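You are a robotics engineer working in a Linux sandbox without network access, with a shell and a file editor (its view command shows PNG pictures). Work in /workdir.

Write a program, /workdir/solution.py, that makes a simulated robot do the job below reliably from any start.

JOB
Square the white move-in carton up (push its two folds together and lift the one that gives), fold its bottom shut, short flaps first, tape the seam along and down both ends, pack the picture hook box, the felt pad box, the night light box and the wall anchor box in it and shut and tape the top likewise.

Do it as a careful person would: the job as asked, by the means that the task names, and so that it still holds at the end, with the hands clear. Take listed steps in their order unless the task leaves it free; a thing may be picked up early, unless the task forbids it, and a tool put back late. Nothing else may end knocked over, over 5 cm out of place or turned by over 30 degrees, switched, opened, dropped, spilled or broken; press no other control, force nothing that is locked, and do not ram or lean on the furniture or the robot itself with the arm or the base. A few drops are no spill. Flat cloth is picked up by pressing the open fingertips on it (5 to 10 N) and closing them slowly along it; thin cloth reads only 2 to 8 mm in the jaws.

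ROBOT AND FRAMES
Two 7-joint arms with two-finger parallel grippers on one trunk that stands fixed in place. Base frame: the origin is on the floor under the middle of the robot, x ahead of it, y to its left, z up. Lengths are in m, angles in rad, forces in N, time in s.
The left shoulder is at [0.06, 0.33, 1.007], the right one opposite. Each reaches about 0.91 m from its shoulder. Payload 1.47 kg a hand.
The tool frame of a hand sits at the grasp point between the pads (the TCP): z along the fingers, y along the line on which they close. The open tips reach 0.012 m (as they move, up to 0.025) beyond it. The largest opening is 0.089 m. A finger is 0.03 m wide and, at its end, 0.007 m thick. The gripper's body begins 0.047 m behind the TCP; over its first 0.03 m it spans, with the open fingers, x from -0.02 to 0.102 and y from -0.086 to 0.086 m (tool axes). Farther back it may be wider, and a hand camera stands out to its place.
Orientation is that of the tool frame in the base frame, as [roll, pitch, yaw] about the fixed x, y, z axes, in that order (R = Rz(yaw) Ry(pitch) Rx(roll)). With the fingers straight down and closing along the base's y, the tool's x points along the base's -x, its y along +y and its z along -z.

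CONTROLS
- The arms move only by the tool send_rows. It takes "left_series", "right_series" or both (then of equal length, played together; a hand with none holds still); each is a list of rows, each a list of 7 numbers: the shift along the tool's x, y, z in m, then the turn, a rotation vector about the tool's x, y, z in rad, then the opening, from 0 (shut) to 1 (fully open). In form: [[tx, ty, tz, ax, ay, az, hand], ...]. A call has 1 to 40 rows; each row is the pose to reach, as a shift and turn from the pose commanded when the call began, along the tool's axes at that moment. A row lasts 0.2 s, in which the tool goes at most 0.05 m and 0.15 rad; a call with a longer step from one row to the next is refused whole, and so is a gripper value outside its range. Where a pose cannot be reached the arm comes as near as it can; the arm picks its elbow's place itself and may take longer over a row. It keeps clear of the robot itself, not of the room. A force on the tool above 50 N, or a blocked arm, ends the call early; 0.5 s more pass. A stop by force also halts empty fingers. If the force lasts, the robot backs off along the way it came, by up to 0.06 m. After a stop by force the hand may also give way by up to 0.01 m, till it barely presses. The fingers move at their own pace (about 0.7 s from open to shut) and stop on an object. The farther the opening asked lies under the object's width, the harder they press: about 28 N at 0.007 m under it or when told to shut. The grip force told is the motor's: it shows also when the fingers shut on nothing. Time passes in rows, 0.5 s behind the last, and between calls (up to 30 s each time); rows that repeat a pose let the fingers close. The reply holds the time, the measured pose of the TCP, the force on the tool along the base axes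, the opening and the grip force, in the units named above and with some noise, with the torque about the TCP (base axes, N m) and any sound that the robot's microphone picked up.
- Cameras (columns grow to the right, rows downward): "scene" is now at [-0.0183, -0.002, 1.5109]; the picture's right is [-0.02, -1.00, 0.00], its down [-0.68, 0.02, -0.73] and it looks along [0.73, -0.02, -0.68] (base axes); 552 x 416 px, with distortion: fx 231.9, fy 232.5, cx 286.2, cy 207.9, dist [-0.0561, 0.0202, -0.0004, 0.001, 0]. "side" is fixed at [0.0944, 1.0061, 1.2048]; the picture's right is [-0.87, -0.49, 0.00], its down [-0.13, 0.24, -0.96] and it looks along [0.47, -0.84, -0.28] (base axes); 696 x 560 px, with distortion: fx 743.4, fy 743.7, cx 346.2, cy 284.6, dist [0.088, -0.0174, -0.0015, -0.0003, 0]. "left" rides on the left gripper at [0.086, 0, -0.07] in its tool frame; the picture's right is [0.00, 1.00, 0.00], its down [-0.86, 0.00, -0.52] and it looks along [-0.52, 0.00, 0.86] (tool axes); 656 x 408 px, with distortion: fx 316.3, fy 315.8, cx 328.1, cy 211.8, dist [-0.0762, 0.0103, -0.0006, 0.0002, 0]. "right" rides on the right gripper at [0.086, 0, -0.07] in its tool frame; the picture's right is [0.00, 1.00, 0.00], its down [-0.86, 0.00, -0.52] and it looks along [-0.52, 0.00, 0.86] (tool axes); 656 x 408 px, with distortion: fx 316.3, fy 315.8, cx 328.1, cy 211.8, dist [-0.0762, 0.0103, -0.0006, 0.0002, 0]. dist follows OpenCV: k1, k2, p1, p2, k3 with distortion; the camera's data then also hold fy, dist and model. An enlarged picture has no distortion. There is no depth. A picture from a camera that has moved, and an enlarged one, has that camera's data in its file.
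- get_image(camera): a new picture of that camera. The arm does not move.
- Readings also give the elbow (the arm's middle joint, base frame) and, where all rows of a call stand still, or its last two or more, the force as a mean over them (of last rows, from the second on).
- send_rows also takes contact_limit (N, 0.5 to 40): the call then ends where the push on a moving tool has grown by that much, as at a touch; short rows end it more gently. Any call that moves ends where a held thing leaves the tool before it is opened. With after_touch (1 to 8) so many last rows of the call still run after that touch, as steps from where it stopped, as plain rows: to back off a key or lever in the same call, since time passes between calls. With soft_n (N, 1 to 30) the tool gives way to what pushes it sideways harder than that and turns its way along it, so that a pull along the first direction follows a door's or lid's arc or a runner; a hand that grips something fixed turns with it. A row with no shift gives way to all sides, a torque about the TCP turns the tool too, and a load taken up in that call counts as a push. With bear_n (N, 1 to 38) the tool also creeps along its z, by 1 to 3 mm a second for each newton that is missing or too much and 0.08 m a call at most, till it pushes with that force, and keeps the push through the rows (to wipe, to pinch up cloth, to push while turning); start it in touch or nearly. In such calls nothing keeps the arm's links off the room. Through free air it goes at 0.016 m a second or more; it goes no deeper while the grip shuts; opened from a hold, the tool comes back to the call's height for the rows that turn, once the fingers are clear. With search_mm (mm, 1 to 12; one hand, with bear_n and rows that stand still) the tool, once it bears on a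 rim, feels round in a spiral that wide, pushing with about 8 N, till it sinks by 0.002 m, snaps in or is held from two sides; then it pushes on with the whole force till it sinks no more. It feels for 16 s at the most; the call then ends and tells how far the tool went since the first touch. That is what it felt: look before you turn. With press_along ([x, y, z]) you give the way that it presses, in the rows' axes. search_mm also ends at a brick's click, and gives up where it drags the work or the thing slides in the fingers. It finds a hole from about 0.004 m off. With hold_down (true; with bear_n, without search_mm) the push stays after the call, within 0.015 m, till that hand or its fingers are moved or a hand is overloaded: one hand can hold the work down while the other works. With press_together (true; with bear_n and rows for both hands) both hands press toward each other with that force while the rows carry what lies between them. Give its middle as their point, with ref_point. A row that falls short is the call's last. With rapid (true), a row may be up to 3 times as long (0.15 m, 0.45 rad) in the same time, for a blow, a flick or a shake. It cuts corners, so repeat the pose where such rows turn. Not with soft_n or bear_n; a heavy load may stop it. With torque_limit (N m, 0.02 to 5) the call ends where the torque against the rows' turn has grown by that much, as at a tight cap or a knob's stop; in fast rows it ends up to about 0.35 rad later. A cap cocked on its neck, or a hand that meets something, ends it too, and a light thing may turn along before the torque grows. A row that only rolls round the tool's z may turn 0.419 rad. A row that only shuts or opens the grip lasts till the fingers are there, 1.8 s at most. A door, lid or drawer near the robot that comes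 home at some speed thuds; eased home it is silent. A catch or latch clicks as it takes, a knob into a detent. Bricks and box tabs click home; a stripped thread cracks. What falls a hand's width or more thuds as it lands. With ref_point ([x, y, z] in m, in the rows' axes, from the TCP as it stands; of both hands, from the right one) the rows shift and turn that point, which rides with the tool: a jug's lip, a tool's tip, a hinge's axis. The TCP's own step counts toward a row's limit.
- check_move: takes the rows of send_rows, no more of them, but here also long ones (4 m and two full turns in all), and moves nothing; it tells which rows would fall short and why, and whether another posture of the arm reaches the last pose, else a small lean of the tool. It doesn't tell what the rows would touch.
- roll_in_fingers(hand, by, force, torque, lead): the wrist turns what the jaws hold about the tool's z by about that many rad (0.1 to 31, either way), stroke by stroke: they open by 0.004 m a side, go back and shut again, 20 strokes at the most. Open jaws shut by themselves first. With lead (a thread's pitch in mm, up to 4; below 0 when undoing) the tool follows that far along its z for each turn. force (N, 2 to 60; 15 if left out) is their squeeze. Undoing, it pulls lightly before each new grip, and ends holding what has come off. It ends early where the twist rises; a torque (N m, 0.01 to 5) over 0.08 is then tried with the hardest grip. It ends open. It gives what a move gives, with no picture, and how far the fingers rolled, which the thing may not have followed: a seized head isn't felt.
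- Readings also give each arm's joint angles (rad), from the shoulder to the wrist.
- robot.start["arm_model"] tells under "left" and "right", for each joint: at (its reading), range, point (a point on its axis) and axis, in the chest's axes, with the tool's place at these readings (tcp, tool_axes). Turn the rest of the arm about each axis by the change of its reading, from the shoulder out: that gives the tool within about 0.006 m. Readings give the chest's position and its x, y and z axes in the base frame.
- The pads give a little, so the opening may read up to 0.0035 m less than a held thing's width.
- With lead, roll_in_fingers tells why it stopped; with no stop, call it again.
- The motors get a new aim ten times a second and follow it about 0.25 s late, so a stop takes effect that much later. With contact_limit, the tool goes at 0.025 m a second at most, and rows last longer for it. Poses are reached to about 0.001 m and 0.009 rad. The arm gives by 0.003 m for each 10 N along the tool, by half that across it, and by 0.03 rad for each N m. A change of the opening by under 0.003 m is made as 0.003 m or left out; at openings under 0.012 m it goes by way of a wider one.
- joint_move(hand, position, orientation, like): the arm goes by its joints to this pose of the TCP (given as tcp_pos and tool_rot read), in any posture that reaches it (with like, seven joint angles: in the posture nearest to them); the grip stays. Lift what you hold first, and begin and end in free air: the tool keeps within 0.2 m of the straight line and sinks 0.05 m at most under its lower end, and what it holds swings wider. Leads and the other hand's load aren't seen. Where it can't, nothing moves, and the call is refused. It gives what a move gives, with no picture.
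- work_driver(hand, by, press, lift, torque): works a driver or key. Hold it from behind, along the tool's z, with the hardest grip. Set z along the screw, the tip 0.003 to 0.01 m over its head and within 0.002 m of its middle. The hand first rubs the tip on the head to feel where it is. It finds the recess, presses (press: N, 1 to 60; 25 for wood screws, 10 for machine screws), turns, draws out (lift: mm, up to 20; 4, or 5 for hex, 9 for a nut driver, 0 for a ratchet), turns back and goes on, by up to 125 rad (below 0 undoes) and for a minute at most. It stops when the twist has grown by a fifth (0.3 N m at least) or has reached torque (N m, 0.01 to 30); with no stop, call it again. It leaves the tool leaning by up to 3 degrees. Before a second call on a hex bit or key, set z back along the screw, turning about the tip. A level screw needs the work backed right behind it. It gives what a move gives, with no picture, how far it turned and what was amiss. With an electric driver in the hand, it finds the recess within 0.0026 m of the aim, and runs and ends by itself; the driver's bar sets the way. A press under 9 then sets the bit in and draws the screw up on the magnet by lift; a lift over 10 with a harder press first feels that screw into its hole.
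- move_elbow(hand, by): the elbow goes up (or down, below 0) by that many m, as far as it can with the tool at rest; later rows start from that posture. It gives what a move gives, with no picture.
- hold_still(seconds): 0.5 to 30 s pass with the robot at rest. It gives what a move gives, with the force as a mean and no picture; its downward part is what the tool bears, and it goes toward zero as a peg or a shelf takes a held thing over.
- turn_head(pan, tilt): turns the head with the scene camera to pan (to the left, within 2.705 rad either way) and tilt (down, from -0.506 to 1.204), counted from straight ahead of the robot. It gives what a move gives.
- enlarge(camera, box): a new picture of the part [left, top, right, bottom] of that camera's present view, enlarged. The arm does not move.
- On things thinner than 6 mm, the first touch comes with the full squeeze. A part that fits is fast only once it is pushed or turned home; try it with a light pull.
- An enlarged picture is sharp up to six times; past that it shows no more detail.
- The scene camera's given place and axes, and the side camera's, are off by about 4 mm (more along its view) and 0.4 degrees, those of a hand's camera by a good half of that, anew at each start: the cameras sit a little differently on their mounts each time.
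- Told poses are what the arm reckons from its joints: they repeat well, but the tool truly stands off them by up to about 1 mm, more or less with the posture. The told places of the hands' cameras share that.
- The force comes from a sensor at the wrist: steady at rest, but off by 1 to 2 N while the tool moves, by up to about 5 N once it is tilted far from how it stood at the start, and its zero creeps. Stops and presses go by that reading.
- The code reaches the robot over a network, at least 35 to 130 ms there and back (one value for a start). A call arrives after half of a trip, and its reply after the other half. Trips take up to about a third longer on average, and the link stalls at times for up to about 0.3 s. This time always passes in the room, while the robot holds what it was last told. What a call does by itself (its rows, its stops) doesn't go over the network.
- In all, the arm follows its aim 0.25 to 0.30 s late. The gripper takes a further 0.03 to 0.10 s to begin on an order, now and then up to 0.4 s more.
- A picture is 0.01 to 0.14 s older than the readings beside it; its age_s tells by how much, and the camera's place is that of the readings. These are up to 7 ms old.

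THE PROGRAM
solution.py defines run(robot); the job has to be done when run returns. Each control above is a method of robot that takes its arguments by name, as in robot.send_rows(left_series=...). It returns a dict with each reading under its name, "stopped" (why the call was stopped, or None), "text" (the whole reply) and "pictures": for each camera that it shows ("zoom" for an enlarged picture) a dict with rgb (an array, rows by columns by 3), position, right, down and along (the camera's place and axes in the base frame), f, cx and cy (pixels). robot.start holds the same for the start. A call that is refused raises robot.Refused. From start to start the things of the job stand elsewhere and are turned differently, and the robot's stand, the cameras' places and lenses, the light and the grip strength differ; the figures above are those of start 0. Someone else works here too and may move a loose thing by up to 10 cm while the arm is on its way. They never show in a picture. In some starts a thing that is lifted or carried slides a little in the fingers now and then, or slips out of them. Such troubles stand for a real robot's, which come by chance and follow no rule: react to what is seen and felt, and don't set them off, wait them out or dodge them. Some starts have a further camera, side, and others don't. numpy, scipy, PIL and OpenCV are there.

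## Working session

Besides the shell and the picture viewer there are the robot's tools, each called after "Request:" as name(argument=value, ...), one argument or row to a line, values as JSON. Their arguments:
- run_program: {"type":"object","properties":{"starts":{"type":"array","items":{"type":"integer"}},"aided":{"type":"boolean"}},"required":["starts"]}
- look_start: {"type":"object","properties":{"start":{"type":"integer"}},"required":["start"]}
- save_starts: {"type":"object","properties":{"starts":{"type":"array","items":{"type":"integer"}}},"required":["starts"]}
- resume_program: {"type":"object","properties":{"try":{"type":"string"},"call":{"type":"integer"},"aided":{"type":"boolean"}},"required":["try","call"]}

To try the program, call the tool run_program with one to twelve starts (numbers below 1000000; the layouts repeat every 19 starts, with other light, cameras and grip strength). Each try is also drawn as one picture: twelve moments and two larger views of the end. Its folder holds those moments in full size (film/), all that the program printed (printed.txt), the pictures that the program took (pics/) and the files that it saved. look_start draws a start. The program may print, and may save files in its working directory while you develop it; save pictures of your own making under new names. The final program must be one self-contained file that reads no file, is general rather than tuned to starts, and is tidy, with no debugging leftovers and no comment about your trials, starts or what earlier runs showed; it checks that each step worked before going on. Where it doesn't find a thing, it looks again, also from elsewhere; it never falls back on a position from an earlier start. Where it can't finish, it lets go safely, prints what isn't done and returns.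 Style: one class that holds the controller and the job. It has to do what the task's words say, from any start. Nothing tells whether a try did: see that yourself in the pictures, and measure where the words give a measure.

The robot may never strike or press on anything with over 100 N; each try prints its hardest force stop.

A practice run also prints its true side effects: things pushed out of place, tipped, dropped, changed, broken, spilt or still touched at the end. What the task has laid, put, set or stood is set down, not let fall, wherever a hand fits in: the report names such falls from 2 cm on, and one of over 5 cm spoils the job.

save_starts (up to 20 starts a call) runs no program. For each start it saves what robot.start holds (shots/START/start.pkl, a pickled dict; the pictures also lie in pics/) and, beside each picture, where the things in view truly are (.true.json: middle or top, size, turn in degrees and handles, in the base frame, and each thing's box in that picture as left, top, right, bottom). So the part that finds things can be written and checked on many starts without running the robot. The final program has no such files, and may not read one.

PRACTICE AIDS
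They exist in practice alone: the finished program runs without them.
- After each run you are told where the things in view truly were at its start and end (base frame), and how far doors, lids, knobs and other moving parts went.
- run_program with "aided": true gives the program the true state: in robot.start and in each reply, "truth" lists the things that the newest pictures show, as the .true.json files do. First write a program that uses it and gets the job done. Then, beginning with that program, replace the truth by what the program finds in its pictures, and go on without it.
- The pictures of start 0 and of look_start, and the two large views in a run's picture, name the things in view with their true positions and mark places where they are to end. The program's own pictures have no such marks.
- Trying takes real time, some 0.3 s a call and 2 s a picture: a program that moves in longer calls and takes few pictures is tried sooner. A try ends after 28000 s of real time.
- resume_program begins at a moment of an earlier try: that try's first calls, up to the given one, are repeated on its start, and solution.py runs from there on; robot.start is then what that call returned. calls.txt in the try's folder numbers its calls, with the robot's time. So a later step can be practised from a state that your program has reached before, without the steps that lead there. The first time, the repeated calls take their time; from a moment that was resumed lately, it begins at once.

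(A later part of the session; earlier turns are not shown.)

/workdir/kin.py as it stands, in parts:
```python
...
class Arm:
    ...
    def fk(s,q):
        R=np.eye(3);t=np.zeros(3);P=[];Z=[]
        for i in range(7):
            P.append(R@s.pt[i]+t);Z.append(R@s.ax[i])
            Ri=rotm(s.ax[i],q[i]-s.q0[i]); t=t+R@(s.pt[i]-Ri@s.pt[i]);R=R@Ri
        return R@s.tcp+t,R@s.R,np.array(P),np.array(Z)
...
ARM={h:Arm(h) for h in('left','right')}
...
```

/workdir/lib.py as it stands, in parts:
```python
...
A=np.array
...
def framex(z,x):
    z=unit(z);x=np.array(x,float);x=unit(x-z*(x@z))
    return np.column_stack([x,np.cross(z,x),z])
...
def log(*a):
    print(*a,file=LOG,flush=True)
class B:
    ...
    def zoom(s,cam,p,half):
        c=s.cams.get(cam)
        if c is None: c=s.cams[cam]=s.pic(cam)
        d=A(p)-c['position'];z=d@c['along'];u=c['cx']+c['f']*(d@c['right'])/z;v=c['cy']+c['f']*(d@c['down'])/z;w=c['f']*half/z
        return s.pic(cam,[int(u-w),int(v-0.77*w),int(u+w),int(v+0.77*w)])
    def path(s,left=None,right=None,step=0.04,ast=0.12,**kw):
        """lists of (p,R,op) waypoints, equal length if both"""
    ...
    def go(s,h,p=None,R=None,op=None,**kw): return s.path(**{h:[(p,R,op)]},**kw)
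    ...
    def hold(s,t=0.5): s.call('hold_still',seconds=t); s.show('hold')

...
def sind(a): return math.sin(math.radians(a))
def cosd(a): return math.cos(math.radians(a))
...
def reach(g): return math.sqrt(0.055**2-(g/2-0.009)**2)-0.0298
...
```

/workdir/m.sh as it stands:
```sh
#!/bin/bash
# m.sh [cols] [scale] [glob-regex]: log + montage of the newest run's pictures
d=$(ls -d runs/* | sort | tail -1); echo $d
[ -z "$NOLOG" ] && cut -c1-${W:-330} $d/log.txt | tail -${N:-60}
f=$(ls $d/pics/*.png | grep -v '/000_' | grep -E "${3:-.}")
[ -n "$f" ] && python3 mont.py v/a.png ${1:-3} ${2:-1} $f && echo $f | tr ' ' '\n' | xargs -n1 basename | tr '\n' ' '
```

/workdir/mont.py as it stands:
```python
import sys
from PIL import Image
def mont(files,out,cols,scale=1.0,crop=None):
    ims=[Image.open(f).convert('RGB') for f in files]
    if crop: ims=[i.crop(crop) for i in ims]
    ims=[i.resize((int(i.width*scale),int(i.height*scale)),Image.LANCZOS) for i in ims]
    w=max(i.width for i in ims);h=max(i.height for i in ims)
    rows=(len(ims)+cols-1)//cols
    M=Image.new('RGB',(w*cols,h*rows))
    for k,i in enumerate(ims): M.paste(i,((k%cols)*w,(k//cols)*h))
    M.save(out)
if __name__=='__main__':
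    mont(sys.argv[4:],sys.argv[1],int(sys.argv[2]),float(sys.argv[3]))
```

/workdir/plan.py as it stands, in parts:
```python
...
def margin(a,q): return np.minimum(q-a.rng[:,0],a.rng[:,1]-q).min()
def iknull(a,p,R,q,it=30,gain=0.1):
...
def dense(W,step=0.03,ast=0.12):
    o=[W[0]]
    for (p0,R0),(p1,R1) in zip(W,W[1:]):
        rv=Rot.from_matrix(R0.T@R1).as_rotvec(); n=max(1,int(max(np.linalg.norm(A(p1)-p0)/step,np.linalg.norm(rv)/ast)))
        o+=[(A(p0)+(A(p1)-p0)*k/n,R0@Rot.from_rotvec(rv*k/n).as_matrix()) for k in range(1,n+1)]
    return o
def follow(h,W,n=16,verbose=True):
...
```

```bash
cd /workdir; W=250 ./m.sh 3 0.7 zoom
```

```text
runs/014_start1
3 t=10.8 L[0.5585, -0.0927, 0.7717] F[0.1, 0.9, -0.6] w0.0 R[0.5586, -0.4868, 0.7796] F[0.1, 0.2, 0.0] w0.0499  | C[0.59, -0.23, 0.742]y-90.0t0 lw=2 rw=2
4 t=12.5 L[0.5588, -0.0925, 0.7652] F[0.2, 0.3, 0.0] w0.0  left OFF 0.0081 0.003 stopped in row 6 (left hand): the force on the tool changed by as much as was asked; the c | C[0.59, -0.23, 0.742]y-90.0t0 lw=2 rw=2
5 t=13.9 L[0.5598, -0.1081, 0.7652] F[0.2, 0.4, -0.4] w0.0 R[0.5586, -0.4746, 0.7794] F[0.0, -0.1, 0.2] w0.0499  | C[0.59, -0.23, 0.742]y-90.0t0 lw=2 rw=2
6 t=15.2 L[0.5625, -0.1106, 0.7654] F[-0.7, 8.0, 2.2] w0.0 R[0.5583, -0.4728, 0.7809] F[-0.3, -7.5, -0.1] w0.0512  lerr[ 0.0025  0.0051 -0.0001] rerr[-0.0017 -0.0065  0.0014] | C[0.592, -0.231, 0.742]y-90.0t0 lw=2 rw=2
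8 t=16.7 L[0.5626, -0.1106, 0.7654] F[-0.8, 7.7, 1.7] w0.0 R[0.5581, -0.4727, 0.7881] F[0.1, -7.1, -0.2] w0.0512  lerr[ 0.0026  0.0051 -0.0001] rerr[-0.0019 -0.0066  0.0007] | C[0.592, -0.231, 0.744]y-90.0t1 lw=2 rw=2
9 t=18.1 L[0.5627, -0.1105, 0.7654] F[-0.6, 7.7, 1.7] w0.0 R[0.5583, -0.4715, 0.802] F[-0.1, -7.7, 0.1] w0.0512  lerr[ 0.0027  0.0052 -0.0001] rerr[-0.0017 -0.0067  0.0017] | C[0.592, -0.231, 0.748]y-90.0t4 lw=2 rw=2
10 t=19.5 L[0.5628, -0.1102, 0.7654] F[-0.7, 8.5, 1.9] w0.0 R[0.5582, -0.4684, 0.8249] F[0.1, -9.9, 1.0] w0.052  lerr[ 0.0028  0.0055 -0.0001] rerr[-0.0018 -0.0095  0.002 ] | C[0.592, -0.23, 0.755]y-90.0t7 lw=2.1 rw=2.1
11 t=21.0 L[0.563, -0.1076, 0.7654] F[-0.4, 9.5, 2.2] w0.0 R[0.5587, -0.4613, 0.8478] F[-0.2, -12.0, 2.0] w0.052  lerr[ 0.003   0.0061 -0.0001] rerr[-0.0013 -0.0108  0.0031] | C[0.592, -0.227, 0.762]y-90.0t11 lw=2.1 rw=2.1
12 t=23.0 L[0.5628, -0.106, 0.7655] F[0.0, 6.2, 1.3] w0.0 R[0.5593, -0.4239, 0.8821] F[-0.2, -5.1, 2.0] w0.0508  lerr[0.0028 0.0037 0.    ] rerr[-0.0007 -0.0045  0.0023] | C[0.592, -0.23, 0.742]y-90.0t0 lw=46.9 rw=46.9
13 t=24.4 L[0.5623, -0.1031, 0.7665] F[-1.0, 8.2, 2.5] w0.0 R[0.5602, -0.3822, 0.9093] F[-3.6, -8.4, 12.5] w0.0516  lerr[0.0023 0.0046 0.001 ] rerr[ 0.0002 -0.0082  0.0084] | C[0.592, -0.229, 0.742]y-90.0t0 lw=65.9 rw=65.9
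14 t=25.8 L[0.5697, -0.092, 0.7684] F[-1.7, 25.3, 6.9] w0.0 R[0.5637, -0.3422, 0.9218] F[0.1, -16.7, 14.9] w0.0532  lerr[0.0097 0.0157 0.0029] rerr[ 0.0037 -0.0144  0.0118] | C[0.598, -0.235, 0.742]y-91.0t0 lw=83.5 rw=83.5
15 t=27.3 L[0.5654, -0.0999, 0.7651] F[-0.3, 13.4, 0.9] w0.0 R[0.5608, -0.3152, 0.9102] F[-0.3, -14.0, 2.5] w0.0528  lerr[ 0.0054  0.0078 -0.0004] rerr[ 0.0008 -0.0111  0.0025] | C[0.594, -0.291, 0.746]y-91.0t2 lw=118.2 rw=118.2
17 t=28.7 L[0.5599, -0.0278, 0.8247] F[-0.1, 0.8, -0.6] w0.0  | C[0.593, -0.262, 0.742]y-90.0t0 lw=111.8 rw=111.8
18 t=30.3 L[0.56, 0.0927, 0.9651] F[-0.1, 0.8, -0.8] w0.0  | C[0.593, -0.248, 0.742]y-91.0t0 lw=106.5 rw=106.5
19 t=32.0 R[0.5607, -0.2591, 0.8913] F[0.6, 0.6, 3.6] w0.0504  | C[0.595, -0.226, 0.742]y-92.0t0 lw=118.1 rw=118.1
21 t=33.7 R[0.5603, -0.304, 0.9076] F[0.0, -0.3, 0.8] w0.0499  | C[0.595, -0.226, 0.742]y-92.0t0 lw=98.4 rw=98.4
22 t=36.1 R[0.563, -0.2299, 0.8643] F[-2.5, -3.6, 14.7] w0.0516  rerr[ 0.003  -0.0022  0.0079] | C[0.597, -0.225, 0.742]y-92.0t0 lw=135 rw=135
24 t=37.5 R[0.5601, -0.2493, 0.8809] F[0.1, 0.2, 1.1] w0.0499  right OFF 0.0610 0.005 stopped in row 4 (right hand): the held thing left the tool; the commanded pose is now the | C[0.593, -0.228, 0.742]y-91.0t0 lw=125.7 rw=125.7
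25 t=40.1 R[0.5601, -0.4122, 0.9466] F[0.0, 0.3, -0.2] w0.0499  | C[0.595, -0.231, 0.742]y-91.0t0 lw=73.1 rw=73.1
26 t=42.7 L[0.5606, 0.0927, 0.9649] F[-0.1, 0.3, -0.7] w0.0 R[0.56, -0.4128, 0.9473] F[-0.1, 0.0, 0.0] w0.0499 hold | C[0.595, -0.231, 0.742]y-91.0t0 lw=73.1 rw=73.1
005_zoom.png 011_zoom.png 022_zoom.png 027_zoom.png 031_zoom.png 036_zoom.png 
```

View /workdir/v/a.png

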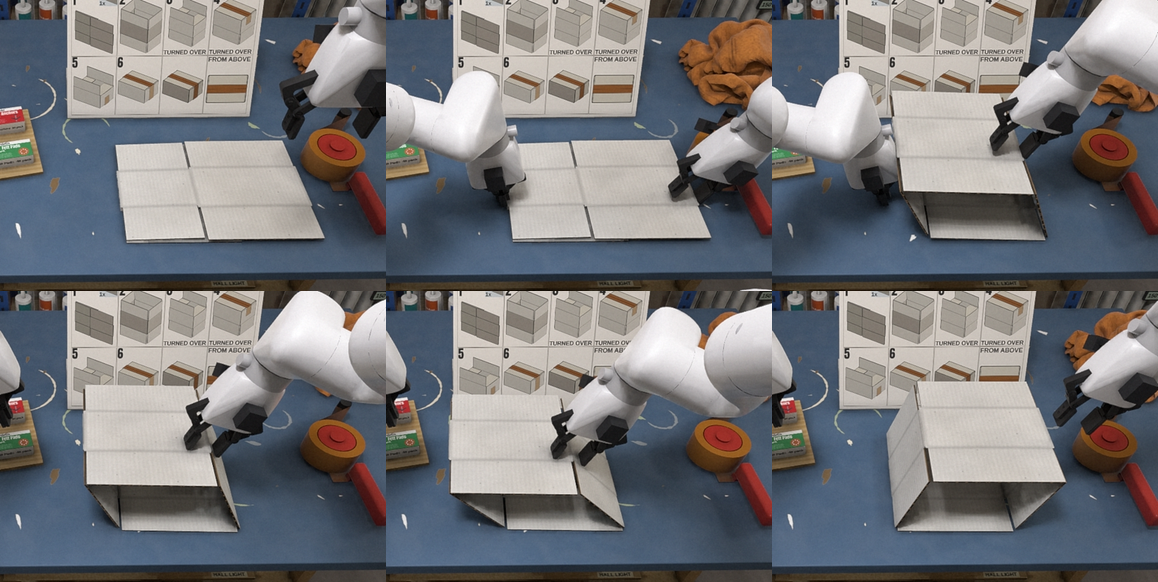

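```bash
cd /workdir
cat > t.py <<'EOF'
from plan import *
def rollposes(c,u,tilt=30,a0=45,a1=-45,cam=1):
    h=np.cross(Z,u); out={}
    for hh,s in(('left',-1),('right',1)):
        W=[]
        for a in np.linspace(a0,a1,7):
            e=Z*cosd(a)-h*sind(a)
            z=-s*u*cosd(tilt)-e*sind(tilt)
            R=framex(z,e*cam); W.append((c+s*u*0.115-z*0.015+Z*0.08*cosd(a*2),R))
        out[hh]=W
    return out
for c in([0.5,-0.2,0.815],[0.6,-0.28,0.815]):
  print(c)
  P=rollposes(A(c),A([0,-1.,0]))
  for hh in P: follow(hh,P[hh],n=10)
EOF
python3 t.py
```

```text
[0.5, -0.2, 0.815]
left err 0.0000 margin 0.25 elbowz 0.97 maxstep 0.46 [ 0.13  0.87  0.33  2.2  -0.8  -0.95 -0.97] -> [ 0.29  1.5   0.13  0.58 -2.04 -1.41  1.94]
left err 0.5014 margin 0.01 elbowz 1.18 maxstep 0.30 [0.05 0.55 0.56 2.18 2.34 0.67 2.43] -> [ 0.48  0.76 -0.13  1.69  1.37  1.37  3.04]
left err 0.0001 margin 0.01 elbowz 0.92 maxstep 0.41 [-0.62  1.88  1.55  2.28  0.63 -0.71  3.02] -> [ 0.13  1.77  1.77  0.48  2.52 -1.34  2.42]
left err 0.0000 margin 0.01 elbowz 1.14 maxstep 0.16 [ 1.73  1.02 -1.16  2.31  2.64  1.36 -3.04] -> [ 0.98  0.97 -0.82  1.7   1.79  1.77 -1.59]
right err 0.0000 margin 0.44 elbowz 1.06 maxstep 0.14 [-1.81  1.32  1.24  2.44 -0.13  0.54 -2.61] -> [-1.05  1.03  0.85  1.68  0.21  1.49 -1.4 ]
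right err 0.3355 margin 0.01 elbowz 1.04 maxstep 0.22 [-0.18  0.43 -0.33  2.32  1.4   1.4   2.69] -> [ 0.42  1.4  -1.34  1.54  1.55  2.54  3.04]
right err 0.4824 margin 0.01 elbowz 1.19 maxstep 0.21 [ 1.87 -0.56 -2.33  2.35  1.07  0.95  2.83] -> [ 2.86 -0.73 -3.04  1.76  0.91  1.8   3.04]
right err 0.0000 margin 0.06 elbowz 1.13 maxstep 0.17 [-1.7   1.05  1.21  2.42  0.42  0.58 -3.01] -> [-0.97  0.96  0.74  1.67  0.31  1.52 -1.47]
right err 0.1301 margin 0.01 elbowz 0.94 maxstep 0.51 [-0.83  0.93  0.26  1.93 -2.04 -1.12 -0.48] -> [-0.36  1.61  0.07  0.42 -2.36 -1.65  1.68]
[0.6, -0.28, 0.815]
left err 0.1226 margin 0.20 elbowz 0.95 maxstep 0.59 [ 0.25  1.1   0.3   1.58 -1.02 -0.7  -0.59] -> [ 0.46  1.59 -0.35  0.29 -1.57 -1.46  2.01]
left err 0.6048 margin 0.01 elbowz 1.06 maxstep 0.33 [0.09 0.93 0.7  1.61 2.12 0.34 2.51] -> [ 0.56  1.23 -0.31  0.89  1.51  1.5   3.04]
left err 0.6046 margin 0.01 elbowz 1.06 maxstep 0.23 [-2.11 -0.82  2.65  1.73  2.36  0.88  3.04] -> [-2.56 -1.24  2.77  0.89  1.56  1.53  3.04]
left err 0.1256 margin 0.22 elbowz 0.95 maxstep 0.65 [-0.25  1.77  1.65  1.67  0.95 -0.5   2.75] -> [ 0.4   1.73  2.73  0.22  1.62 -1.44  2.36]
left err 0.0000 margin 0.07 elbowz 1.05 maxstep 0.18 [ 1.38  1.07 -0.95  1.78  2.54  1.11 -2.98] -> [ 0.69  1.28 -0.61  0.94  1.8   1.61 -1.25]
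right err 0.0000 margin 0.35 elbowz 1.00 maxstep 0.31 [-1.53  1.3   1.19  1.94  0.05  0.79 -2.7 ] -> [-0.67  1.45  0.72  0.58  0.2   2.02 -1.31]
right err 0.5099 margin 0.01 elbowz 1.00 maxstep 0.32 [-0.29  0.71 -0.32  1.83  1.37  1.52  2.87] -> [-0.29  1.5  -0.91  0.47  1.63  2.37  3.04]
right err 0.1986 margin 0.01 elbowz 0.95 maxstep 0.56 [-0.67  1.26  0.15  1.1  -2.1  -1.39 -0.06] -> [-0.4   1.63 -0.66  0.18 -1.57 -1.65  1.63]
```

```bash
cd /workdir; cat > t.py <<'EOF'
from plan import *
import plan
def rollposes(c,u,tilt=70,a0=60,a1=-30,cam=-1):
    h=np.cross(Z,u); out={}
    for hh,s in(('left',-1),('right',1)):
        W=[]
        for a in np.linspace(a0,a1,7):
            e=Z*cosd(a)-h*sind(a)
            z=-s*u*cosd(tilt)-e*sind(tilt)
            R=framex(z,e*cam); W.append((c+s*u*0.125-z*0.015+Z*0.085*sind((a0-a)*1.7)**0.7,R))
        out[hh]=W
    return out
def fol(h,W):
    a=ARM[h]; q=A([0,-0.28,0,2.09,0,1.33,0]); p0=a.fk(q)[:2]
    Q=[];E=0
    for p,R in dense([p0,(W[0][0]+Z*0.12,W[0][1])]+W):
        q,e=iknull(a,p,R,q,8); Q.append(q);E=max(E,e)
    Q=A(Q); print(h,'E %.4f'%E,'margin %.2f'%min(margin(a,q) for q in Q),Q[-15].round(2),Q[-1].round(2))
for a0 in(45,60,70):
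  for c in([0.45,-0.2,0.815],[0.55,-0.2,0.815],[0.6,-0.28,0.815]):
    print(a0,c)
    P=rollposes(A(c),A([0,-1.,0]),a0=a0,a1=a0-90)
    for hh in P: fol(hh,P[hh])
EOF
python3 t.py
```

```text
45 [0.45, -0.2, 0.815]
left E 0.0000 margin 0.35 [-1.18 -0.44  2.13  2.49  0.33 -0.32  2.21] [-2.3  -0.86  2.59  1.27  0.99  1.79  1.92]
right E 0.0000 margin 0.26 [ 0.33 -0.42 -0.39  2.84  1.76  0.26 -0.33] [-0.03  0.54 -0.15  1.66  0.29  1.77  1.46]
45 [0.55, -0.2, 0.815]
left E 0.2514 margin 0.01 [ 0.44  0.37  0.21  1.99 -1.93  0.18  3.04] [ 0.22  1.41  1.21  0.43 -0.4   1.91  2.47]
right E 0.0000 margin 0.62 [ 0.15 -0.04 -0.2   2.51  1.81  0.39 -0.3 ] [-0.04  0.95 -0.2   0.98  0.39  2.05  1.52]
45 [0.6, -0.28, 0.815]
left E 0.0977 margin 0.20 [ 1.18  0.67 -0.57  1.82 -0.54 -0.1   2.85] [0.44 1.39 0.55 0.25 0.07 1.85 2.38]
right E 0.0358 margin 0.28 [-0.05  0.14 -0.21  2.31  1.58  0.55 -0.2 ] [-0.25  1.35 -0.05  0.23  0.28  2.35  1.54]
60 [0.45, -0.2, 0.815]
left E 0.0615 margin 0.01 [ 0.82  0.52  0.37  2.37  0.91 -1.02  1.38] [ 0.54  1.53  1.93  0.16  1.84 -1.65 -0.63]
right E 0.0000 margin 0.25 [ 0.22 -0.41 -0.44  2.91  2.22  0.52 -0.98] [-0.05  0.31 -0.12  1.93  0.29  1.48  1.38]
60 [0.55, -0.2, 0.815]
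left E 0.0964 margin 0.03 [ 0.41  0.69  0.63  2.13  0.78 -0.98  1.12] [ 0.28  1.54  1.97  0.6   1.79 -1.63 -0.54]
right E 0.0000 margin 0.56 [ 0.2  -0.04 -0.34  2.6   2.28  0.62 -0.89] [ 0.07  0.65 -0.29  1.42  0.41  1.68  1.37]
60 [0.6, -0.28, 0.815]
left E 0.0519 margin 0.30 [ 1.48  0.9  -0.76  1.9   0.37 -0.39  2.18] [0.5  1.35 0.24 0.25 0.29 1.73 2.27]
right E 0.0000 margin 0.76 [ 0.02  0.15 -0.35  2.39  2.02  0.74 -0.73] [-0.09  0.97 -0.35  0.88  0.46  1.93  1.31]
70 [0.45, -0.2, 0.815]
left E 0.0000 margin 0.44 [ 1.58  0.67 -0.43  2.41  0.84 -0.97  1.79] [ 1.35  0.66 -0.94  1.7   1.02  1.37  1.71]
right E 0.0000 margin 0.18 [ 0.29 -0.36 -0.63  2.98  2.3   0.77 -1.25] [-0.03  0.17 -0.14  2.1   0.32  1.29  1.31]
70 [0.55, -0.2, 0.815]
left E 0.2485 margin 0.01 [ 1.26  0.4  -0.46  2.21  3.04  0.68 -1.62] [ 0.45  1.52  2.16  0.27  1.49 -1.64 -0.71]
right E 0.0000 margin 0.49 [ 0.25  0.01 -0.45  2.67  2.42  0.87 -1.13] [ 0.17  0.5  -0.38  1.66  0.46  1.46  1.27]
70 [0.6, -0.28, 0.815]
left E 0.1508 margin 0.02 [ 0.46  1.09  0.77  1.63  0.67 -1.14  0.79] [ 0.56  1.44  1.97  0.18  1.58 -1.64 -0.77]
right E 0.0000 margin 0.71 [ 0.05  0.2  -0.44  2.45  2.19  0.97 -0.96] [ 0.03  0.76 -0.45  1.26  0.5   1.65  1.18]
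```

```bash
cd /workdir; tail -2 runs/014_start1/calls.txt; cat >> lib.py <<'EOF'
def roll(b,c0,c1,u,a0=60,a1=-30,top=0.90,gap=0.03,half=0.1135,pre=0.007):
    h=np.cross(Z,u); g=0.07
    Rl=framex(u*sind(28)-Z*cosd(28),-u)
    def L(c,d): return (c-u*(half+d)-Rl[:,2]*0.0245+Rl[:,0]*0.012,Rl,0)
    def Rr(c,a,d):
        e=Z*cosd(a)-h*sind(a); R=framex(-u*sind(20)-e*cosd(20),u)
        return (c+u*(half+d)-R[:,2]*reach(g)+R[:,0]*0.012,R,g/0.089)
    b.path(left=[L(c0+Z*0.2,gap)],right=[Rr(c0+Z*0.2,a0,gap)])
    log(b.last['left_joint angles'],b.last['right_joint angles'])
    b.path(left=[L(c0,gap)],right=[Rr(c0,a0,gap)])
    b.zoom('scene',c0,0.35)
    b.path(left=[L(c0,-pre)],right=[Rr(c0,a0,-pre)],step=0.006)
    b.zoom('scene',c0,0.35)
    up0=c0.copy();up0[2]=top; up1=c1.copy();up1[2]=top
    b.path(left=[L(up0,-pre)],right=[Rr(up0,a0,-pre)],step=0.02)
    ts=np.linspace(0,1,15)[1:]
    b.path(left=[L(up0+(up1-up0)*t,-pre) for t in ts],right=[Rr(up0+(up1-up0)*t,a0+(a1-a0)*t,-pre) for t in ts])
    b.zoom('scene',c1,0.35)
    b.path(left=[L(c1,-pre)],right=[Rr(c1,a1,-pre)],step=0.01)
    log(b.last['left_joint angles'],b.last['right_joint angles'])
    b.zoom('scene',c1,0.35)
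    b.path(left=[L(c1,gap)],right=[Rr(c1,a1,gap)],step=0.006)
    b.path(left=[L(c1+Z*0.2,gap+0.03)],right=[Rr(c1+Z*0.2,20,gap+0.03)])
    b.zoom('scene',c1,0.35)
EOF
cat > e.py <<'EOF'
def run(robot):
    b=B(robot)
    b.go('right',b.cmd['right'][0]+[0,-0.03,0.08])
    roll(b,A([0.594,-0.253,0.817]),A([0.52,-0.21,0.865]),A([0,-1.,0]))
    b.hold(3)
EOF
cat lib.py e.py > solution.py
```

```text
28 42.7 s hold_still
29 42.8 s enlarge
```

Request:
resume_program(
  try="014_start1",
  call=29,
  aided=true,
)

```text
start 1: the program ran to its end; ended at 66 s after 16 calls; force stops 0; side effects: none; picture: runs/015_start1/film.png
truly, at the start (base frame, m): picture hook box middle [0.652, 0.213, 0.766], turned -79.0 degrees; white move-in carton inside top [0.545, -0.23, 0.818], turned -90.0 degrees; felt pad box middle [0.674, 0.099, 0.763], turned -79.0 degrees; night light box middle [0.75, 0.233, 0.768], turned -79.0 degrees; wall anchor box middle [0.772, 0.119, 0.765], turned -79.0 degrees; white move-in carton left bottom flap middle [0.505, -0.195, 0.748], turned to 0.0 degrees (shut 90.0, open 0.0); white move-in carton front bottom flap middle [0.501, -0.23, 0.742], turned to 0.0 degrees (shut 90.0, open 0.0); white move-in carton left wall middle [0.59, -0.195, 0.748], turned to 2.0 degrees (shut 90.0, open 0.0); white move-in carton back bottom flap middle [0.501, -0.38, 0.751], turned to 0.0 degrees (shut 90.0, open 0.0); white move-in carton right bottom flap middle [0.505, -0.415, 0.744], turned to -0.0 degrees (shut 90.0, open 0.0); white move-in carton back wall middle [0.59, -0.38, 0.751], turned to 178.0 degrees (shut 90.0, open 0.0); white move-in carton left top flap middle [0.675, -0.195, 0.748], turned to 0.0 degrees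 (shut 90.0, open 0.0); white move-in carton front top flap middle [0.679, -0.23, 0.742], turned to 0.0 degrees (shut 90.0, open 0.0); white move-in carton right wall middle [0.59, -0.415, 0.744], turned to 2.0 degrees (shut 90.0, open 0.0); white move-in carton back top flap middle [0.679, -0.38, 0.751], turned to 0.0 degrees (shut 90.0, open 0.0); white move-in carton right top flap middle [0.675, -0.415, 0.744], turned to -0.0 degrees (shut 90.0, open 0.0)
truly, at the end (base frame, m): white move-in carton middle [0.443, -0.211, 0.866], turned -89.0 degrees; picture hook box middle [0.652, 0.213, 0.766], turned -79.0 degrees; white move-in carton inside top [0.52, -0.21, 0.911], turned -89.0 degrees; felt pad box middle [0.674, 0.099, 0.763], turned -79.0 degrees; night light box middle [0.75, 0.233, 0.768], turned -79.0 degrees; wall anchor box middle [0.772, 0.119, 0.765], turned -79.0 degrees; white move-in carton right bottom flap middle [0.521, -0.32, 0.951], turned to 1.4 degrees (shut 90.0, open 0.0); white move-in carton left bottom flap middle [0.519, -0.098, 0.951], turned to -0.0 degrees (shut 90.0, open 0.0); white move-in carton right wall middle [0.521, -0.321, 0.866], turned to 90.2 degrees (shut 90.0, open 0.0); white move-in carton left wall middle [0.519, -0.098, 0.866], turned to 90.2 degrees (shut 90.0, open 0.0); white move-in carton front bottom flap middle [0.443, -0.211, 0.955], turned to 0.4 degrees (shut 90.0, open 0.0); white move-in carton back bottom flap middle [0.597, -0.208, 0.955], turned to 0.0 degrees (shut 90.0, open 0.0); white move-in carton back wall middle [0.597, -0.208, 0.866], turned to 89.8 degrees (shut 90.0, open 0.0); white move-in carton right top flap middle [0.521, -0.321, 0.782], turned to -0.0 degrees (shut 90.0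, open 0.0); white move-in carton left top flap middle [0.519, -0.098, 0.782], turned to -0.0 degrees (shut 90.0, open 0.0); white move-in carton front top flap middle [0.444, -0.211, 0.778], turned to 1.6 degrees (shut 90.0, open 0.0)
truly, parts that move: white move-in carton left bottom flap turns from 90 (shut) to 0 (open) degrees: 0 at the start, 0 to 0 on the way, -0 at the end; white move-in carton front bottom flap turns from 90 (shut) to 0 (open) degrees: 0 at the start, 0 to 0.4 on the way, 0.4 at the end; white move-in carton left wall turns from 90 (shut) to 0 (open) degrees: 2 at the start, 2 to 135 on the way, 90.2 at the end; white move-in carton back bottom flap turns from 90 (shut) to 0 (open) degrees: 0 at the start, 0 to 0 on the way, 0 at the end; white move-in carton right bottom flap turns from 90 (shut) to 0 (open) degrees: -0 at the start, -0 to 2.2 on the way, 1.4 at the end; white move-in carton back wall turns from 90 (shut) to 0 (open) degrees: 178 at the start, 45 to 178 on the way, 89.8 at the end; white move-in carton left top flap turns from 90 (shut) to 0 (open) degrees: 0 at the start, 0 to 0 on the way, -0 at the end; white move-in carton front top flap turns from 90 (shut) to 0 (open) degrees: 0 at the start, 0 to 1.6 on the way, 1.6 at the end
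```

```bash
cd /workdir; W=300 ./m.sh 3 0.7 zoom
```

```text
runs/015_start1
1 t=44.0 R[0.5594, -0.4428, 1.0265] F[0.2, 0.2, -0.2] w0.0499  | C[0.595, -0.231, 0.742]y-91.0t0 lw=73.1 rw=73.1
2 t=47.5 L[0.5946, -0.0871, 1.0336] F[0.0, 0.6, -1.3] w0.0 R[0.5824, -0.4143, 1.0234] F[0.0, -0.2, 0.2] w0.0701  | C[0.595, -0.231, 0.742]y-91.0t0 lw=73.1 rw=73.1
[0.403, 0.517, 0.192, 1.285, 0.353, 1.107, 2.014] [-0.141, -0.18, -0.157, 2.375, 1.58, 0.581, -0.215]
3 t=49.2 L[0.5941, -0.0879, 0.8335] F[-0.1, 0.5, -0.9] w0.0 R[0.5829, -0.4143, 0.8237] F[0.0, -0.1, 0.3] w0.0701  | C[0.595, -0.231, 0.742]y-91.0t0 lw=73.1 rw=73.1
6 t=51.4 L[0.5989, -0.1155, 0.8347] F[-1.4, 14.0, 2.8] w0.0 R[0.5823, -0.386, 0.825] F[0.8, -11.3, 2.0] w0.0703  lerr[0.0049 0.0089 0.0017] rerr[-0.0001 -0.0088  0.0013] | C[0.596, -0.254, 0.742]y-93.0t0 lw=91 rbf=1.3 rw=91
8 t=53.1 L[0.5981, -0.1159, 0.9133] F[-0.2, 12.0, -1.9] w0.0 R[0.5814, -0.3864, 0.9068] F[-0.1, -11.0, 0.1] w0.0703  lerr[ 0.0041  0.0085 -0.0027] rerr[-0.001  -0.0092  0.0001] | C[0.595, -0.255, 0.822]y-93.0t1 lw=90.7 rbf=1.3 rw=90.6
9 t=56.5 L[0.5244, -0.0723, 0.9142] F[-0.3, 13.8, -1.4] w0.0 R[0.5271, -0.3429, 0.9121] F[0.1, -12.8, -0.1] w0.0703  lerr[ 0.0044  0.0091 -0.0018] rerr[ 0.0004 -0.0087  0.0005] | C[0.445, -0.21, 0.9]y-90.0t90 lw=90.9 rbf=1.3 rw=90.9
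11 t=58.0 L[0.5256, -0.074, 0.8851] F[-0.3, 13.2, 5.7] w0.0 R[0.527, -0.3448, 0.8781] F[0.2, -15.7, 2.3] w0.0703  lerr[0.0056 0.0074 0.0041] rerr[ 0.0003 -0.0106  0.0015] | C[0.445, -0.211, 0.869]y-91.0t90 lw=90.7 rbf=2.2 rw=90.7
[0.429, 0.414, 0.216, 1.862, 0.515, 0.641, 1.817] [-0.068, 0.531, -0.127, 1.592, 0.312, 1.593, 1.396]
13 t=60.1 L[0.5204, -0.0448, 0.8812] F[-0.4, 0.4, -1.0] w0.0 R[0.5275, -0.3708, 0.8768] F[0.4, 0.2, 0.3] w0.0701  | C[0.443, -0.211, 0.866]y-89.0t90 lw=90.2 rbf=1.4 rw=90.2
14 t=62.5 L[0.5201, -0.0139, 1.0818] F[-0.2, 0.7, -1.0] w0.0 R[0.5149, -0.4016, 1.0776] F[0.1, 0.2, 0.2] w0.0701  | C[0.443, -0.211, 0.866]y-89.0t90 ftf=1.6 lw=90.2 rbf=1.4 rw=90.2
16 t=66.2 L[0.5199, -0.0141, 1.0815] F[-0.3, 0.9, -0.8] w0.0 R[0.515, -0.4014, 1.0774] F[0.1, 0.1, 0.1] w0.0701 hold | C[0.443, -0.211, 0.866]y-89.0t90 ftf=1.6 lw=90.2 rbf=1.4 rw=90.2
037_zoom.png 043_zoom.png 045_zoom.png 049_zoom.png 051_zoom.png 055_zoom.png 
```

View /workdir/v/a.png

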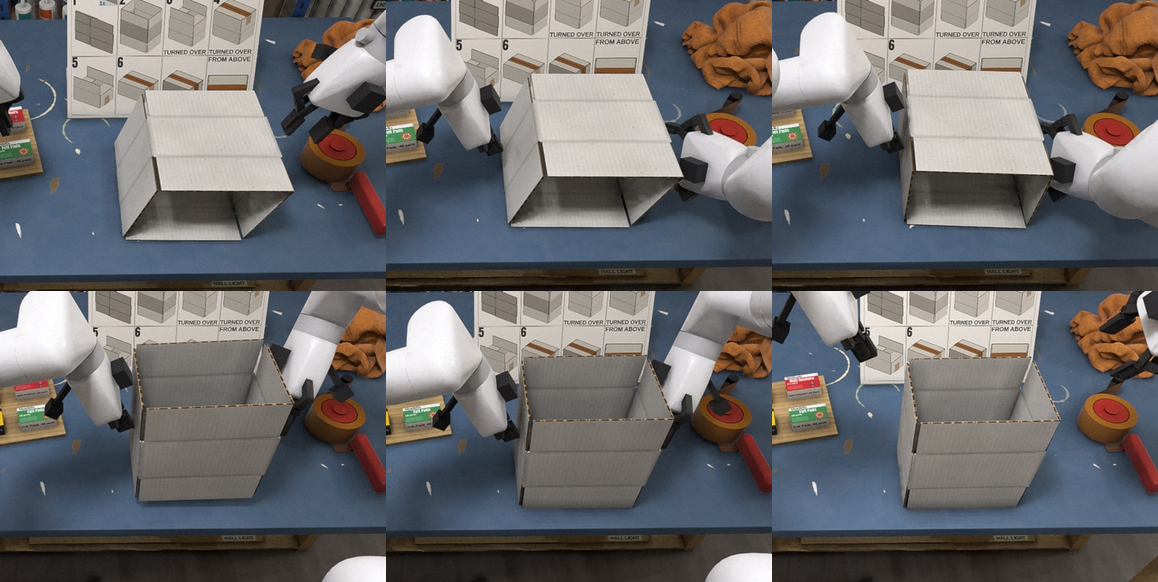

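```bash
cd /workdir
tail -1 runs/015_start1/calls.txt; cat > e.py <<'EOF'
def run(robot):
    b=B(robot)
    c=A([0.52,-0.21,0.913]); u=A([cosd(-89),sind(-89),0]); h=np.cross(Z,u)
    def S(s,th,r=0.055,off=0.0):
        R=framex(-s*u*sind(10)-Z*cosd(10),s*u)
        P=c+s*u*0.1095+r*(-s*sind(th)*u+cosd(th)*Z)+(0.0035+off)*(s*cosd(th)*u+sind(th)*Z)
        return (P-R[:,2]*0.0245+R[:,0]*np.interp(th,[70,90],[0.011,-0.011]),R,0)
    def arc(a0,a1,**k):
        T=np.linspace(a0,a1,int(abs(a1-a0)/10)+2)[1:]
        b.path(left=[S(-1,t,**k) for t in T],right=[S(1,t,**k) for t in T])
    b.path(left=[(S(-1,0,0.13,0.02)),S(-1,0,off=0.02)],right=[S(1,0,0.13,0.02),S(1,0,off=0.02)])
    arc(-5,30);arc(30,60);arc(60,90)
    b.zoom('scene',c,0.25)
    arc(90,20); b.hold(1)
    arc(20,112);arc(112,40); b.hold(1)
    arc(40,135)
    b.zoom('scene',c,0.25)
    arc(135,60); b.hold(1)
    arc(60,135); b.hold(20)
    arc(135,60); b.hold(1); b.hold(20)
    b.path(left=[(b.cmd['left'][0]+Z*0.1-u*0.05,)],right=[(b.cmd['right'][0]+Z*0.1+u*0.05,)])
    b.zoom('scene',c,0.25)
EOF
cat lib.py e.py > solution.py
```

```text
45 66.2 s hold_still
```

Request:
resume_program(
  try="015_start1",
  call=45,
  aided=true,
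)

```text
start 1: the program ran to its end; ended at 139 s after 22 calls; force stops 0; side effects: none; picture: runs/016_start1/film.png
truly, at the start (base frame, m): picture hook box middle [0.652, 0.213, 0.766], turned -79.0 degrees; white move-in carton inside top [0.545, -0.23, 0.818], turned -90.0 degrees; felt pad box middle [0.674, 0.099, 0.763], turned -79.0 degrees; night light box middle [0.75, 0.233, 0.768], turned -79.0 degrees; wall anchor box middle [0.772, 0.119, 0.765], turned -79.0 degrees; white move-in carton left bottom flap middle [0.505, -0.195, 0.748], turned to 0.0 degrees (shut 90.0, open 0.0); white move-in carton front bottom flap middle [0.501, -0.23, 0.742], turned to 0.0 degrees (shut 90.0, open 0.0); white move-in carton left wall middle [0.59, -0.195, 0.748], turned to 2.0 degrees (shut 90.0, open 0.0); white move-in carton back bottom flap middle [0.501, -0.38, 0.751], turned to 0.0 degrees (shut 90.0, open 0.0); white move-in carton right bottom flap middle [0.505, -0.415, 0.744], turned to -0.0 degrees (shut 90.0, open 0.0); white move-in carton back wall middle [0.59, -0.38, 0.751], turned to 178.0 degrees (shut 90.0, open 0.0); white move-in carton left top flap middle [0.675, -0.195, 0.748], turned to 0.0 degrees (shut 90.0, open 0.0); white move-in carton front top flap middle [0.679, -0.23, 0.742], turned to 0.0 degrees (shut 90.0, open 0.0); white move-in carton right wall middle [0.59, -0.415, 0.744], turned to 2.0 degrees (shut 90.0, open 0.0); white move-in carton back top flap middle [0.679, -0.38, 0.751], turned to 0.0 degrees (shut 90.0, open 0.0); white move-in carton right top flap middle [0.675, -0.415, 0.744], turned to -0.0 degrees (shut 90.0, open 0.0)
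truly, at the end (base frame, m): white move-in carton middle [0.444, -0.21, 0.866], turned -89.0 degrees; picture hook box middle [0.652, 0.213, 0.766], turned -79.0 degrees; white move-in carton inside top [0.521, -0.209, 0.911], turned -89.0 degrees; felt pad box middle [0.674, 0.099, 0.763], turned -79.0 degrees; night light box middle [0.75, 0.233, 0.768], turned -79.0 degrees; wall anchor box middle [0.772, 0.119, 0.765], turned -79.0 degrees; white move-in carton right bottom flap middle [0.523, -0.287, 0.92], turned to 80.2 degrees (shut 90.0, open 0.0); white move-in carton left bottom flap middle [0.519, -0.138, 0.918], turned to 82.3 degrees (shut 90.0, open 0.0); white move-in carton back bottom flap middle [0.597, -0.214, 0.955], turned to 0.0 degrees (shut 90.0, open 0.0); white move-in carton front bottom flap middle [0.444, -0.21, 0.955], turned to 0.4 degrees (shut 90.0, open 0.0); white move-in carton left wall middle [0.52, -0.1, 0.866], turned to 87.8 degrees (shut 90.0, open 0.0); white move-in carton right wall middle [0.522, -0.324, 0.866], turned to 87.8 degrees (shut 90.0, open 0.0); white move-in carton back wall middle [0.597, -0.214, 0.866], turned to 92.2 degrees (shut 90.0, open 0.0); white move-in carton left top flap middle [0.52, -0.1, 0.782], turned to -0.0 degrees (shut 90.0, open 0.0); white move-in carton right top flap middle [0.521, -0.324, 0.782], turned to -0.0 degrees (shut 90.0, open 0.0); white move-in carton back top flap middle [0.597, -0.214, 0.778], turned to 0.7 degrees (shut 90.0, open 0.0)
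truly, parts that move: white move-in carton left bottom flap turns from 90 (shut) to 0 (open) degrees: 0 at the start, 0 to 135.9 on the way, 82.3 at the end; white move-in carton front bottom flap turns from 90 (shut) to 0 (open) degrees: 0 at the start, 0 to 0.4 on the way, 0.4 at the end; white move-in carton left wall turns from 90 (shut) to 0 (open) degrees: 2 at the start, 2 to 91 on the way, 87.8 at the end; white move-in carton back bottom flap turns from 90 (shut) to 0 (open) degrees: 0 at the start, 0 to 0 on the way, 0 at the end; white move-in carton right bottom flap turns from 90 (shut) to 0 (open) degrees: -0 at the start, -0 to 132.6 on the way, 80.2 at the end; white move-in carton back wall turns from 90 (shut) to 0 (open) degrees: 178 at the start, 89 to 178 on the way, 92.2 at the end; white move-in carton left top flap turns from 90 (shut) to 0 (open) degrees: 0 at the start, 0 to 0 on the way, -0 at the end; white move-in carton front top flap turns from 90 (shut) to 0 (open) degrees: 0 at the start, 0 to 1.6 on the way, 1.2 at the end
```

```bash
cd /workdir; W=300 ./m.sh 3 0.7 zoom
```

```text
runs/016_start1
1 t=68.2 L[0.5175, -0.0626, 0.9898] F[-0.3, 0.3, -0.8] w0.0 R[0.5228, -0.3578, 0.9896] F[-0.1, -0.1, 0.0] w0.0  | C[0.443, -0.211, 0.866]y-89.0t90 ftf=1.6 lw=90.2 rbf=1.4 rw=90.2
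2 t=69.6 L[0.5204, -0.1078, 0.984] F[-0.2, 5.4, -0.4] w0.0 R[0.5225, -0.3131, 0.9844] F[0.1, -4.9, 0.7] w0.0  lerr[ 0.0021  0.0021 -0.0006] rerr[ 0.0008 -0.003  -0.0002] | C[0.445, -0.212, 0.866]y-90.0t90 lbf=29.8 lw=89.6 rbf=32.4 rw=89.6
3 t=71.0 L[0.5203, -0.1301, 0.9672] F[-0.4, 3.8, 1.5] w0.0 R[0.5222, -0.2905, 0.9666] F[-0.4, -3.4, 2.1] w0.0  | C[0.444, -0.213, 0.866]y-90.0t90 lbf=58.2 lw=89.5 rbf=60.1 rw=89.5
4 t=72.5 L[0.5201, -0.1626, 0.945] F[-0.2, 2.4, 2.7] w0.0 R[0.5212, -0.2583, 0.9442] F[0.4, -1.6, 3.4] w0.0  | C[0.445, -0.213, 0.866]y-90.0t90 ktf=0.6 lbf=86.8 lw=89.4 rbf=86.8 rw=89.4
7 t=74.9 L[0.5186, -0.1013, 0.988] F[-0.1, 0.3, -0.7] w0.0 R[0.5223, -0.319, 0.9883] F[0.0, 0.1, 0.1] w0.0  | C[0.444, -0.212, 0.866]y-90.0t90 lbf=43 lw=89.3 rbf=43.2 rw=89.3
8 t=76.5 L[0.5186, -0.1015, 0.988] F[-0.2, 0.3, -0.6] w0.0 R[0.5222, -0.3187, 0.9879] F[-0.1, 0.2, 0.1] w0.0 hold | C[0.444, -0.212, 0.866]y-90.0t90 lbf=43 lw=89.3 rbf=43.2 rw=89.3
9 t=79.1 L[0.5195, -0.1615, 0.9243] F[-0.5, 0.8, 3.0] w0.0 R[0.5213, -0.2596, 0.9224] F[-0.4, -0.3, 3.6] w0.0  lerr[ 0.0004 -0.0021  0.0026] | C[0.445, -0.212, 0.866]y-90.0t90 ktf=0.6 lbf=109.7 lw=88.9 rbf=109.4 rw=88.9
10 t=81.3 L[0.5188, -0.1186, 0.9794] F[0.1, 0.6, -0.6] w0.0 R[0.5216, -0.3022, 0.9791] F[-0.3, 0.4, 0.0] w0.0  | C[0.444, -0.211, 0.866]y-90.0t90 ftf=1.5 lbf=55.5 lw=88.8 rbf=54.6 rw=88.8
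11 t=82.9 L[0.5189, -0.1188, 0.9794] F[-0.1, 0.3, -0.4] w0.0 R[0.5218, -0.3017, 0.9792] F[-0.1, 0.2, 0.2] w0.0 hold | C[0.444, -0.211, 0.866]y-90.0t90 lbf=55.5 lw=88.8 rbf=54.6 rw=88.8
12 t=85.5 L[0.5189, -0.1505, 0.9044] F[-0.4, -0.9, 2.6] w0.0 R[0.5213, -0.2701, 0.9028] F[0.4, 2.4, 2.3] w0.0  | C[0.444, -0.211, 0.866]y-90.0t90 lbf=134.4 lw=88.4 rbf=131.8 rw=88.4
14 t=87.8 L[0.5187, -0.132, 0.9658] F[-0.4, 0.3, -0.7] w0.0 R[0.5212, -0.2891, 0.9657] F[-0.1, 0.2, 0.0] w0.0  | C[0.444, -0.211, 0.866]y-90.0t90 ftf=1.3 lbf=69.3 lw=88.3 rbf=67.8 rw=88.3
15 t=89.4 L[0.5187, -0.132, 0.9658] F[0.0, 0.3, -0.4] w0.0 R[0.5212, -0.2888, 0.9653] F[0.1, 0.3, -0.1] w0.0 hold | C[0.444, -0.211, 0.866]y-90.0t90 ktf=0.7 lbf=69.3 lw=88.3 rbf=67.8 rw=88.3
16 t=91.7 L[0.5193, -0.15, 0.9036] F[0.4, -1.5, 1.9] w0.0 R[0.5206, -0.2709, 0.9028] F[0.0, 2.2, 2.3] w0.0  | C[0.444, -0.21, 0.866]y-90.0t90 ktf=0.7 lbf=135.6 lw=87.9 rbf=132.6 rw=87.9
17 t=112.2 L[0.5193, -0.1498, 0.9034] F[-0.5, -1.7, 1.1] w0.0 R[0.5206, -0.271, 0.9028] F[-0.2, 2.4, 1.2] w0.0 hold | C[0.444, -0.21, 0.866]y-90.0t90 ktf=0.7 lbf=135.9 lw=87.9 rbf=132.6 rw=87.9
18 t=114.5 L[0.5185, -0.1319, 0.9656] F[-0.5, 0.5, -0.8] w0.0 R[0.5217, -0.289, 0.9652] F[-0.1, 0.3, 0.0] w0.0  | C[0.444, -0.21, 0.866]y-89.0t90 ktf=0.7 lbf=82.3 lw=87.8 rbf=80.2 rw=87.8
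19 t=116.0 L[0.5186, -0.1319, 0.9659] F[-0.3, 0.2, -0.8] w0.0 R[0.5216, -0.2889, 0.9653] F[-0.1, 0.3, 0.0] w0.0 hold | C[0.444, -0.21, 0.866]y-89.0t90 ktf=0.7 lbf=82.3 lw=87.8 rbf=80.2 rw=87.8
20 t=136.6 L[0.5186, -0.1319, 0.9659] F[-0.3, 0.3, -0.9] w0.0 R[0.5216, -0.2889, 0.9653] F[-0.2, 0.3, 0.0] w0.0 hold | C[0.444, -0.21, 0.866]y-89.0t90 ktf=0.7 lbf=82.3 lw=87.8 rbf=80.2 rw=87.8
21 t=138.6 L[0.5183, -0.0827, 1.0648] F[-0.4, 0.3, -0.6] w0.0 R[0.523, -0.3384, 1.0654] F[-0.3, 0.3, 0.0] w0.0  | C[0.444, -0.21, 0.866]y-89.0t90 ftf=1.2 lbf=82.3 lw=87.8 rbf=80.2 rw=87.8
065_zoom.png 074_zoom.png 086_zoom.png 
```

View /workdir/v/a.png

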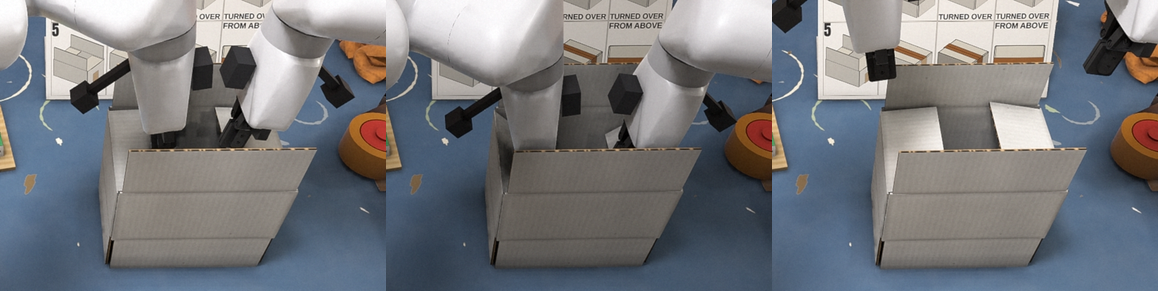

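```bash
cd /workdir
tail -1 runs/016_start1/calls.txt; cat > e.py <<'EOF'
def run(robot):
    b=B(robot)
    c=A([0.5205,-0.212,0.9165]); u=A([cosd(-89),sind(-89),0]); h=np.cross(Z,u)
    def S(s,th,r=0.055,off=0.0):
        R=framex(-s*u*sind(28)-Z*cosd(28),s*u)
        P=c+s*u*0.03+s*h*0.075+r*(-s*sind(th)*h+cosd(th)*Z)+(0.0035+off)*(s*cosd(th)*h+sind(th)*Z)
        return (P-R[:,2]*0.0245-R[:,0]*0.011+s*h*0.006*(th<80),R,0)
    def arc(a0,a1,**k):
        T=np.linspace(a0,a1,int(abs(a1-a0)/10)+2)[1:]
        b.path(left=[S(-1,t,**k) for t in T],right=[S(1,t,**k) for t in T])
    b.path(left=[(S(-1,0,0.13,0.02)),S(-1,0,off=0.02)],right=[S(1,0,0.13,0.02),S(1,0,off=0.02)])
    arc(-5,30);arc(30,60)
    b.zoom('scene',c,0.25)
    arc(60,80);arc(80,92)
    b.zoom('scene',c,0.25)
    b.hold(20)
    arc(90,40)
    b.path(left=[(b.cmd['left'][0]+Z*0.04-u*0.03,)],right=[(b.cmd['right'][0]+Z*0.1+u*0.15,)])
    b.zoom('scene',c,0.25)
    R=S(-1,0)[1]
    def H(z,g=0.07): return (c-u*0.07+Z*(z+0.0035)-R[:,2]*reach(g)-R[:,0]*0.011,R,g/0.089)
    b.path(left=[H(0.08),H(0.06)])
    b.path(left=[H(0.02)],step=0.01)
    b.path(left=[H(0.0)],step=0.005)
    b.path(left=[H(-0.004)],step=0.005)
    b.zoom('scene',c,0.25)
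EOF
cat lib.py e.py > solution.py
```

```text
67 138.7 s enlarge
```

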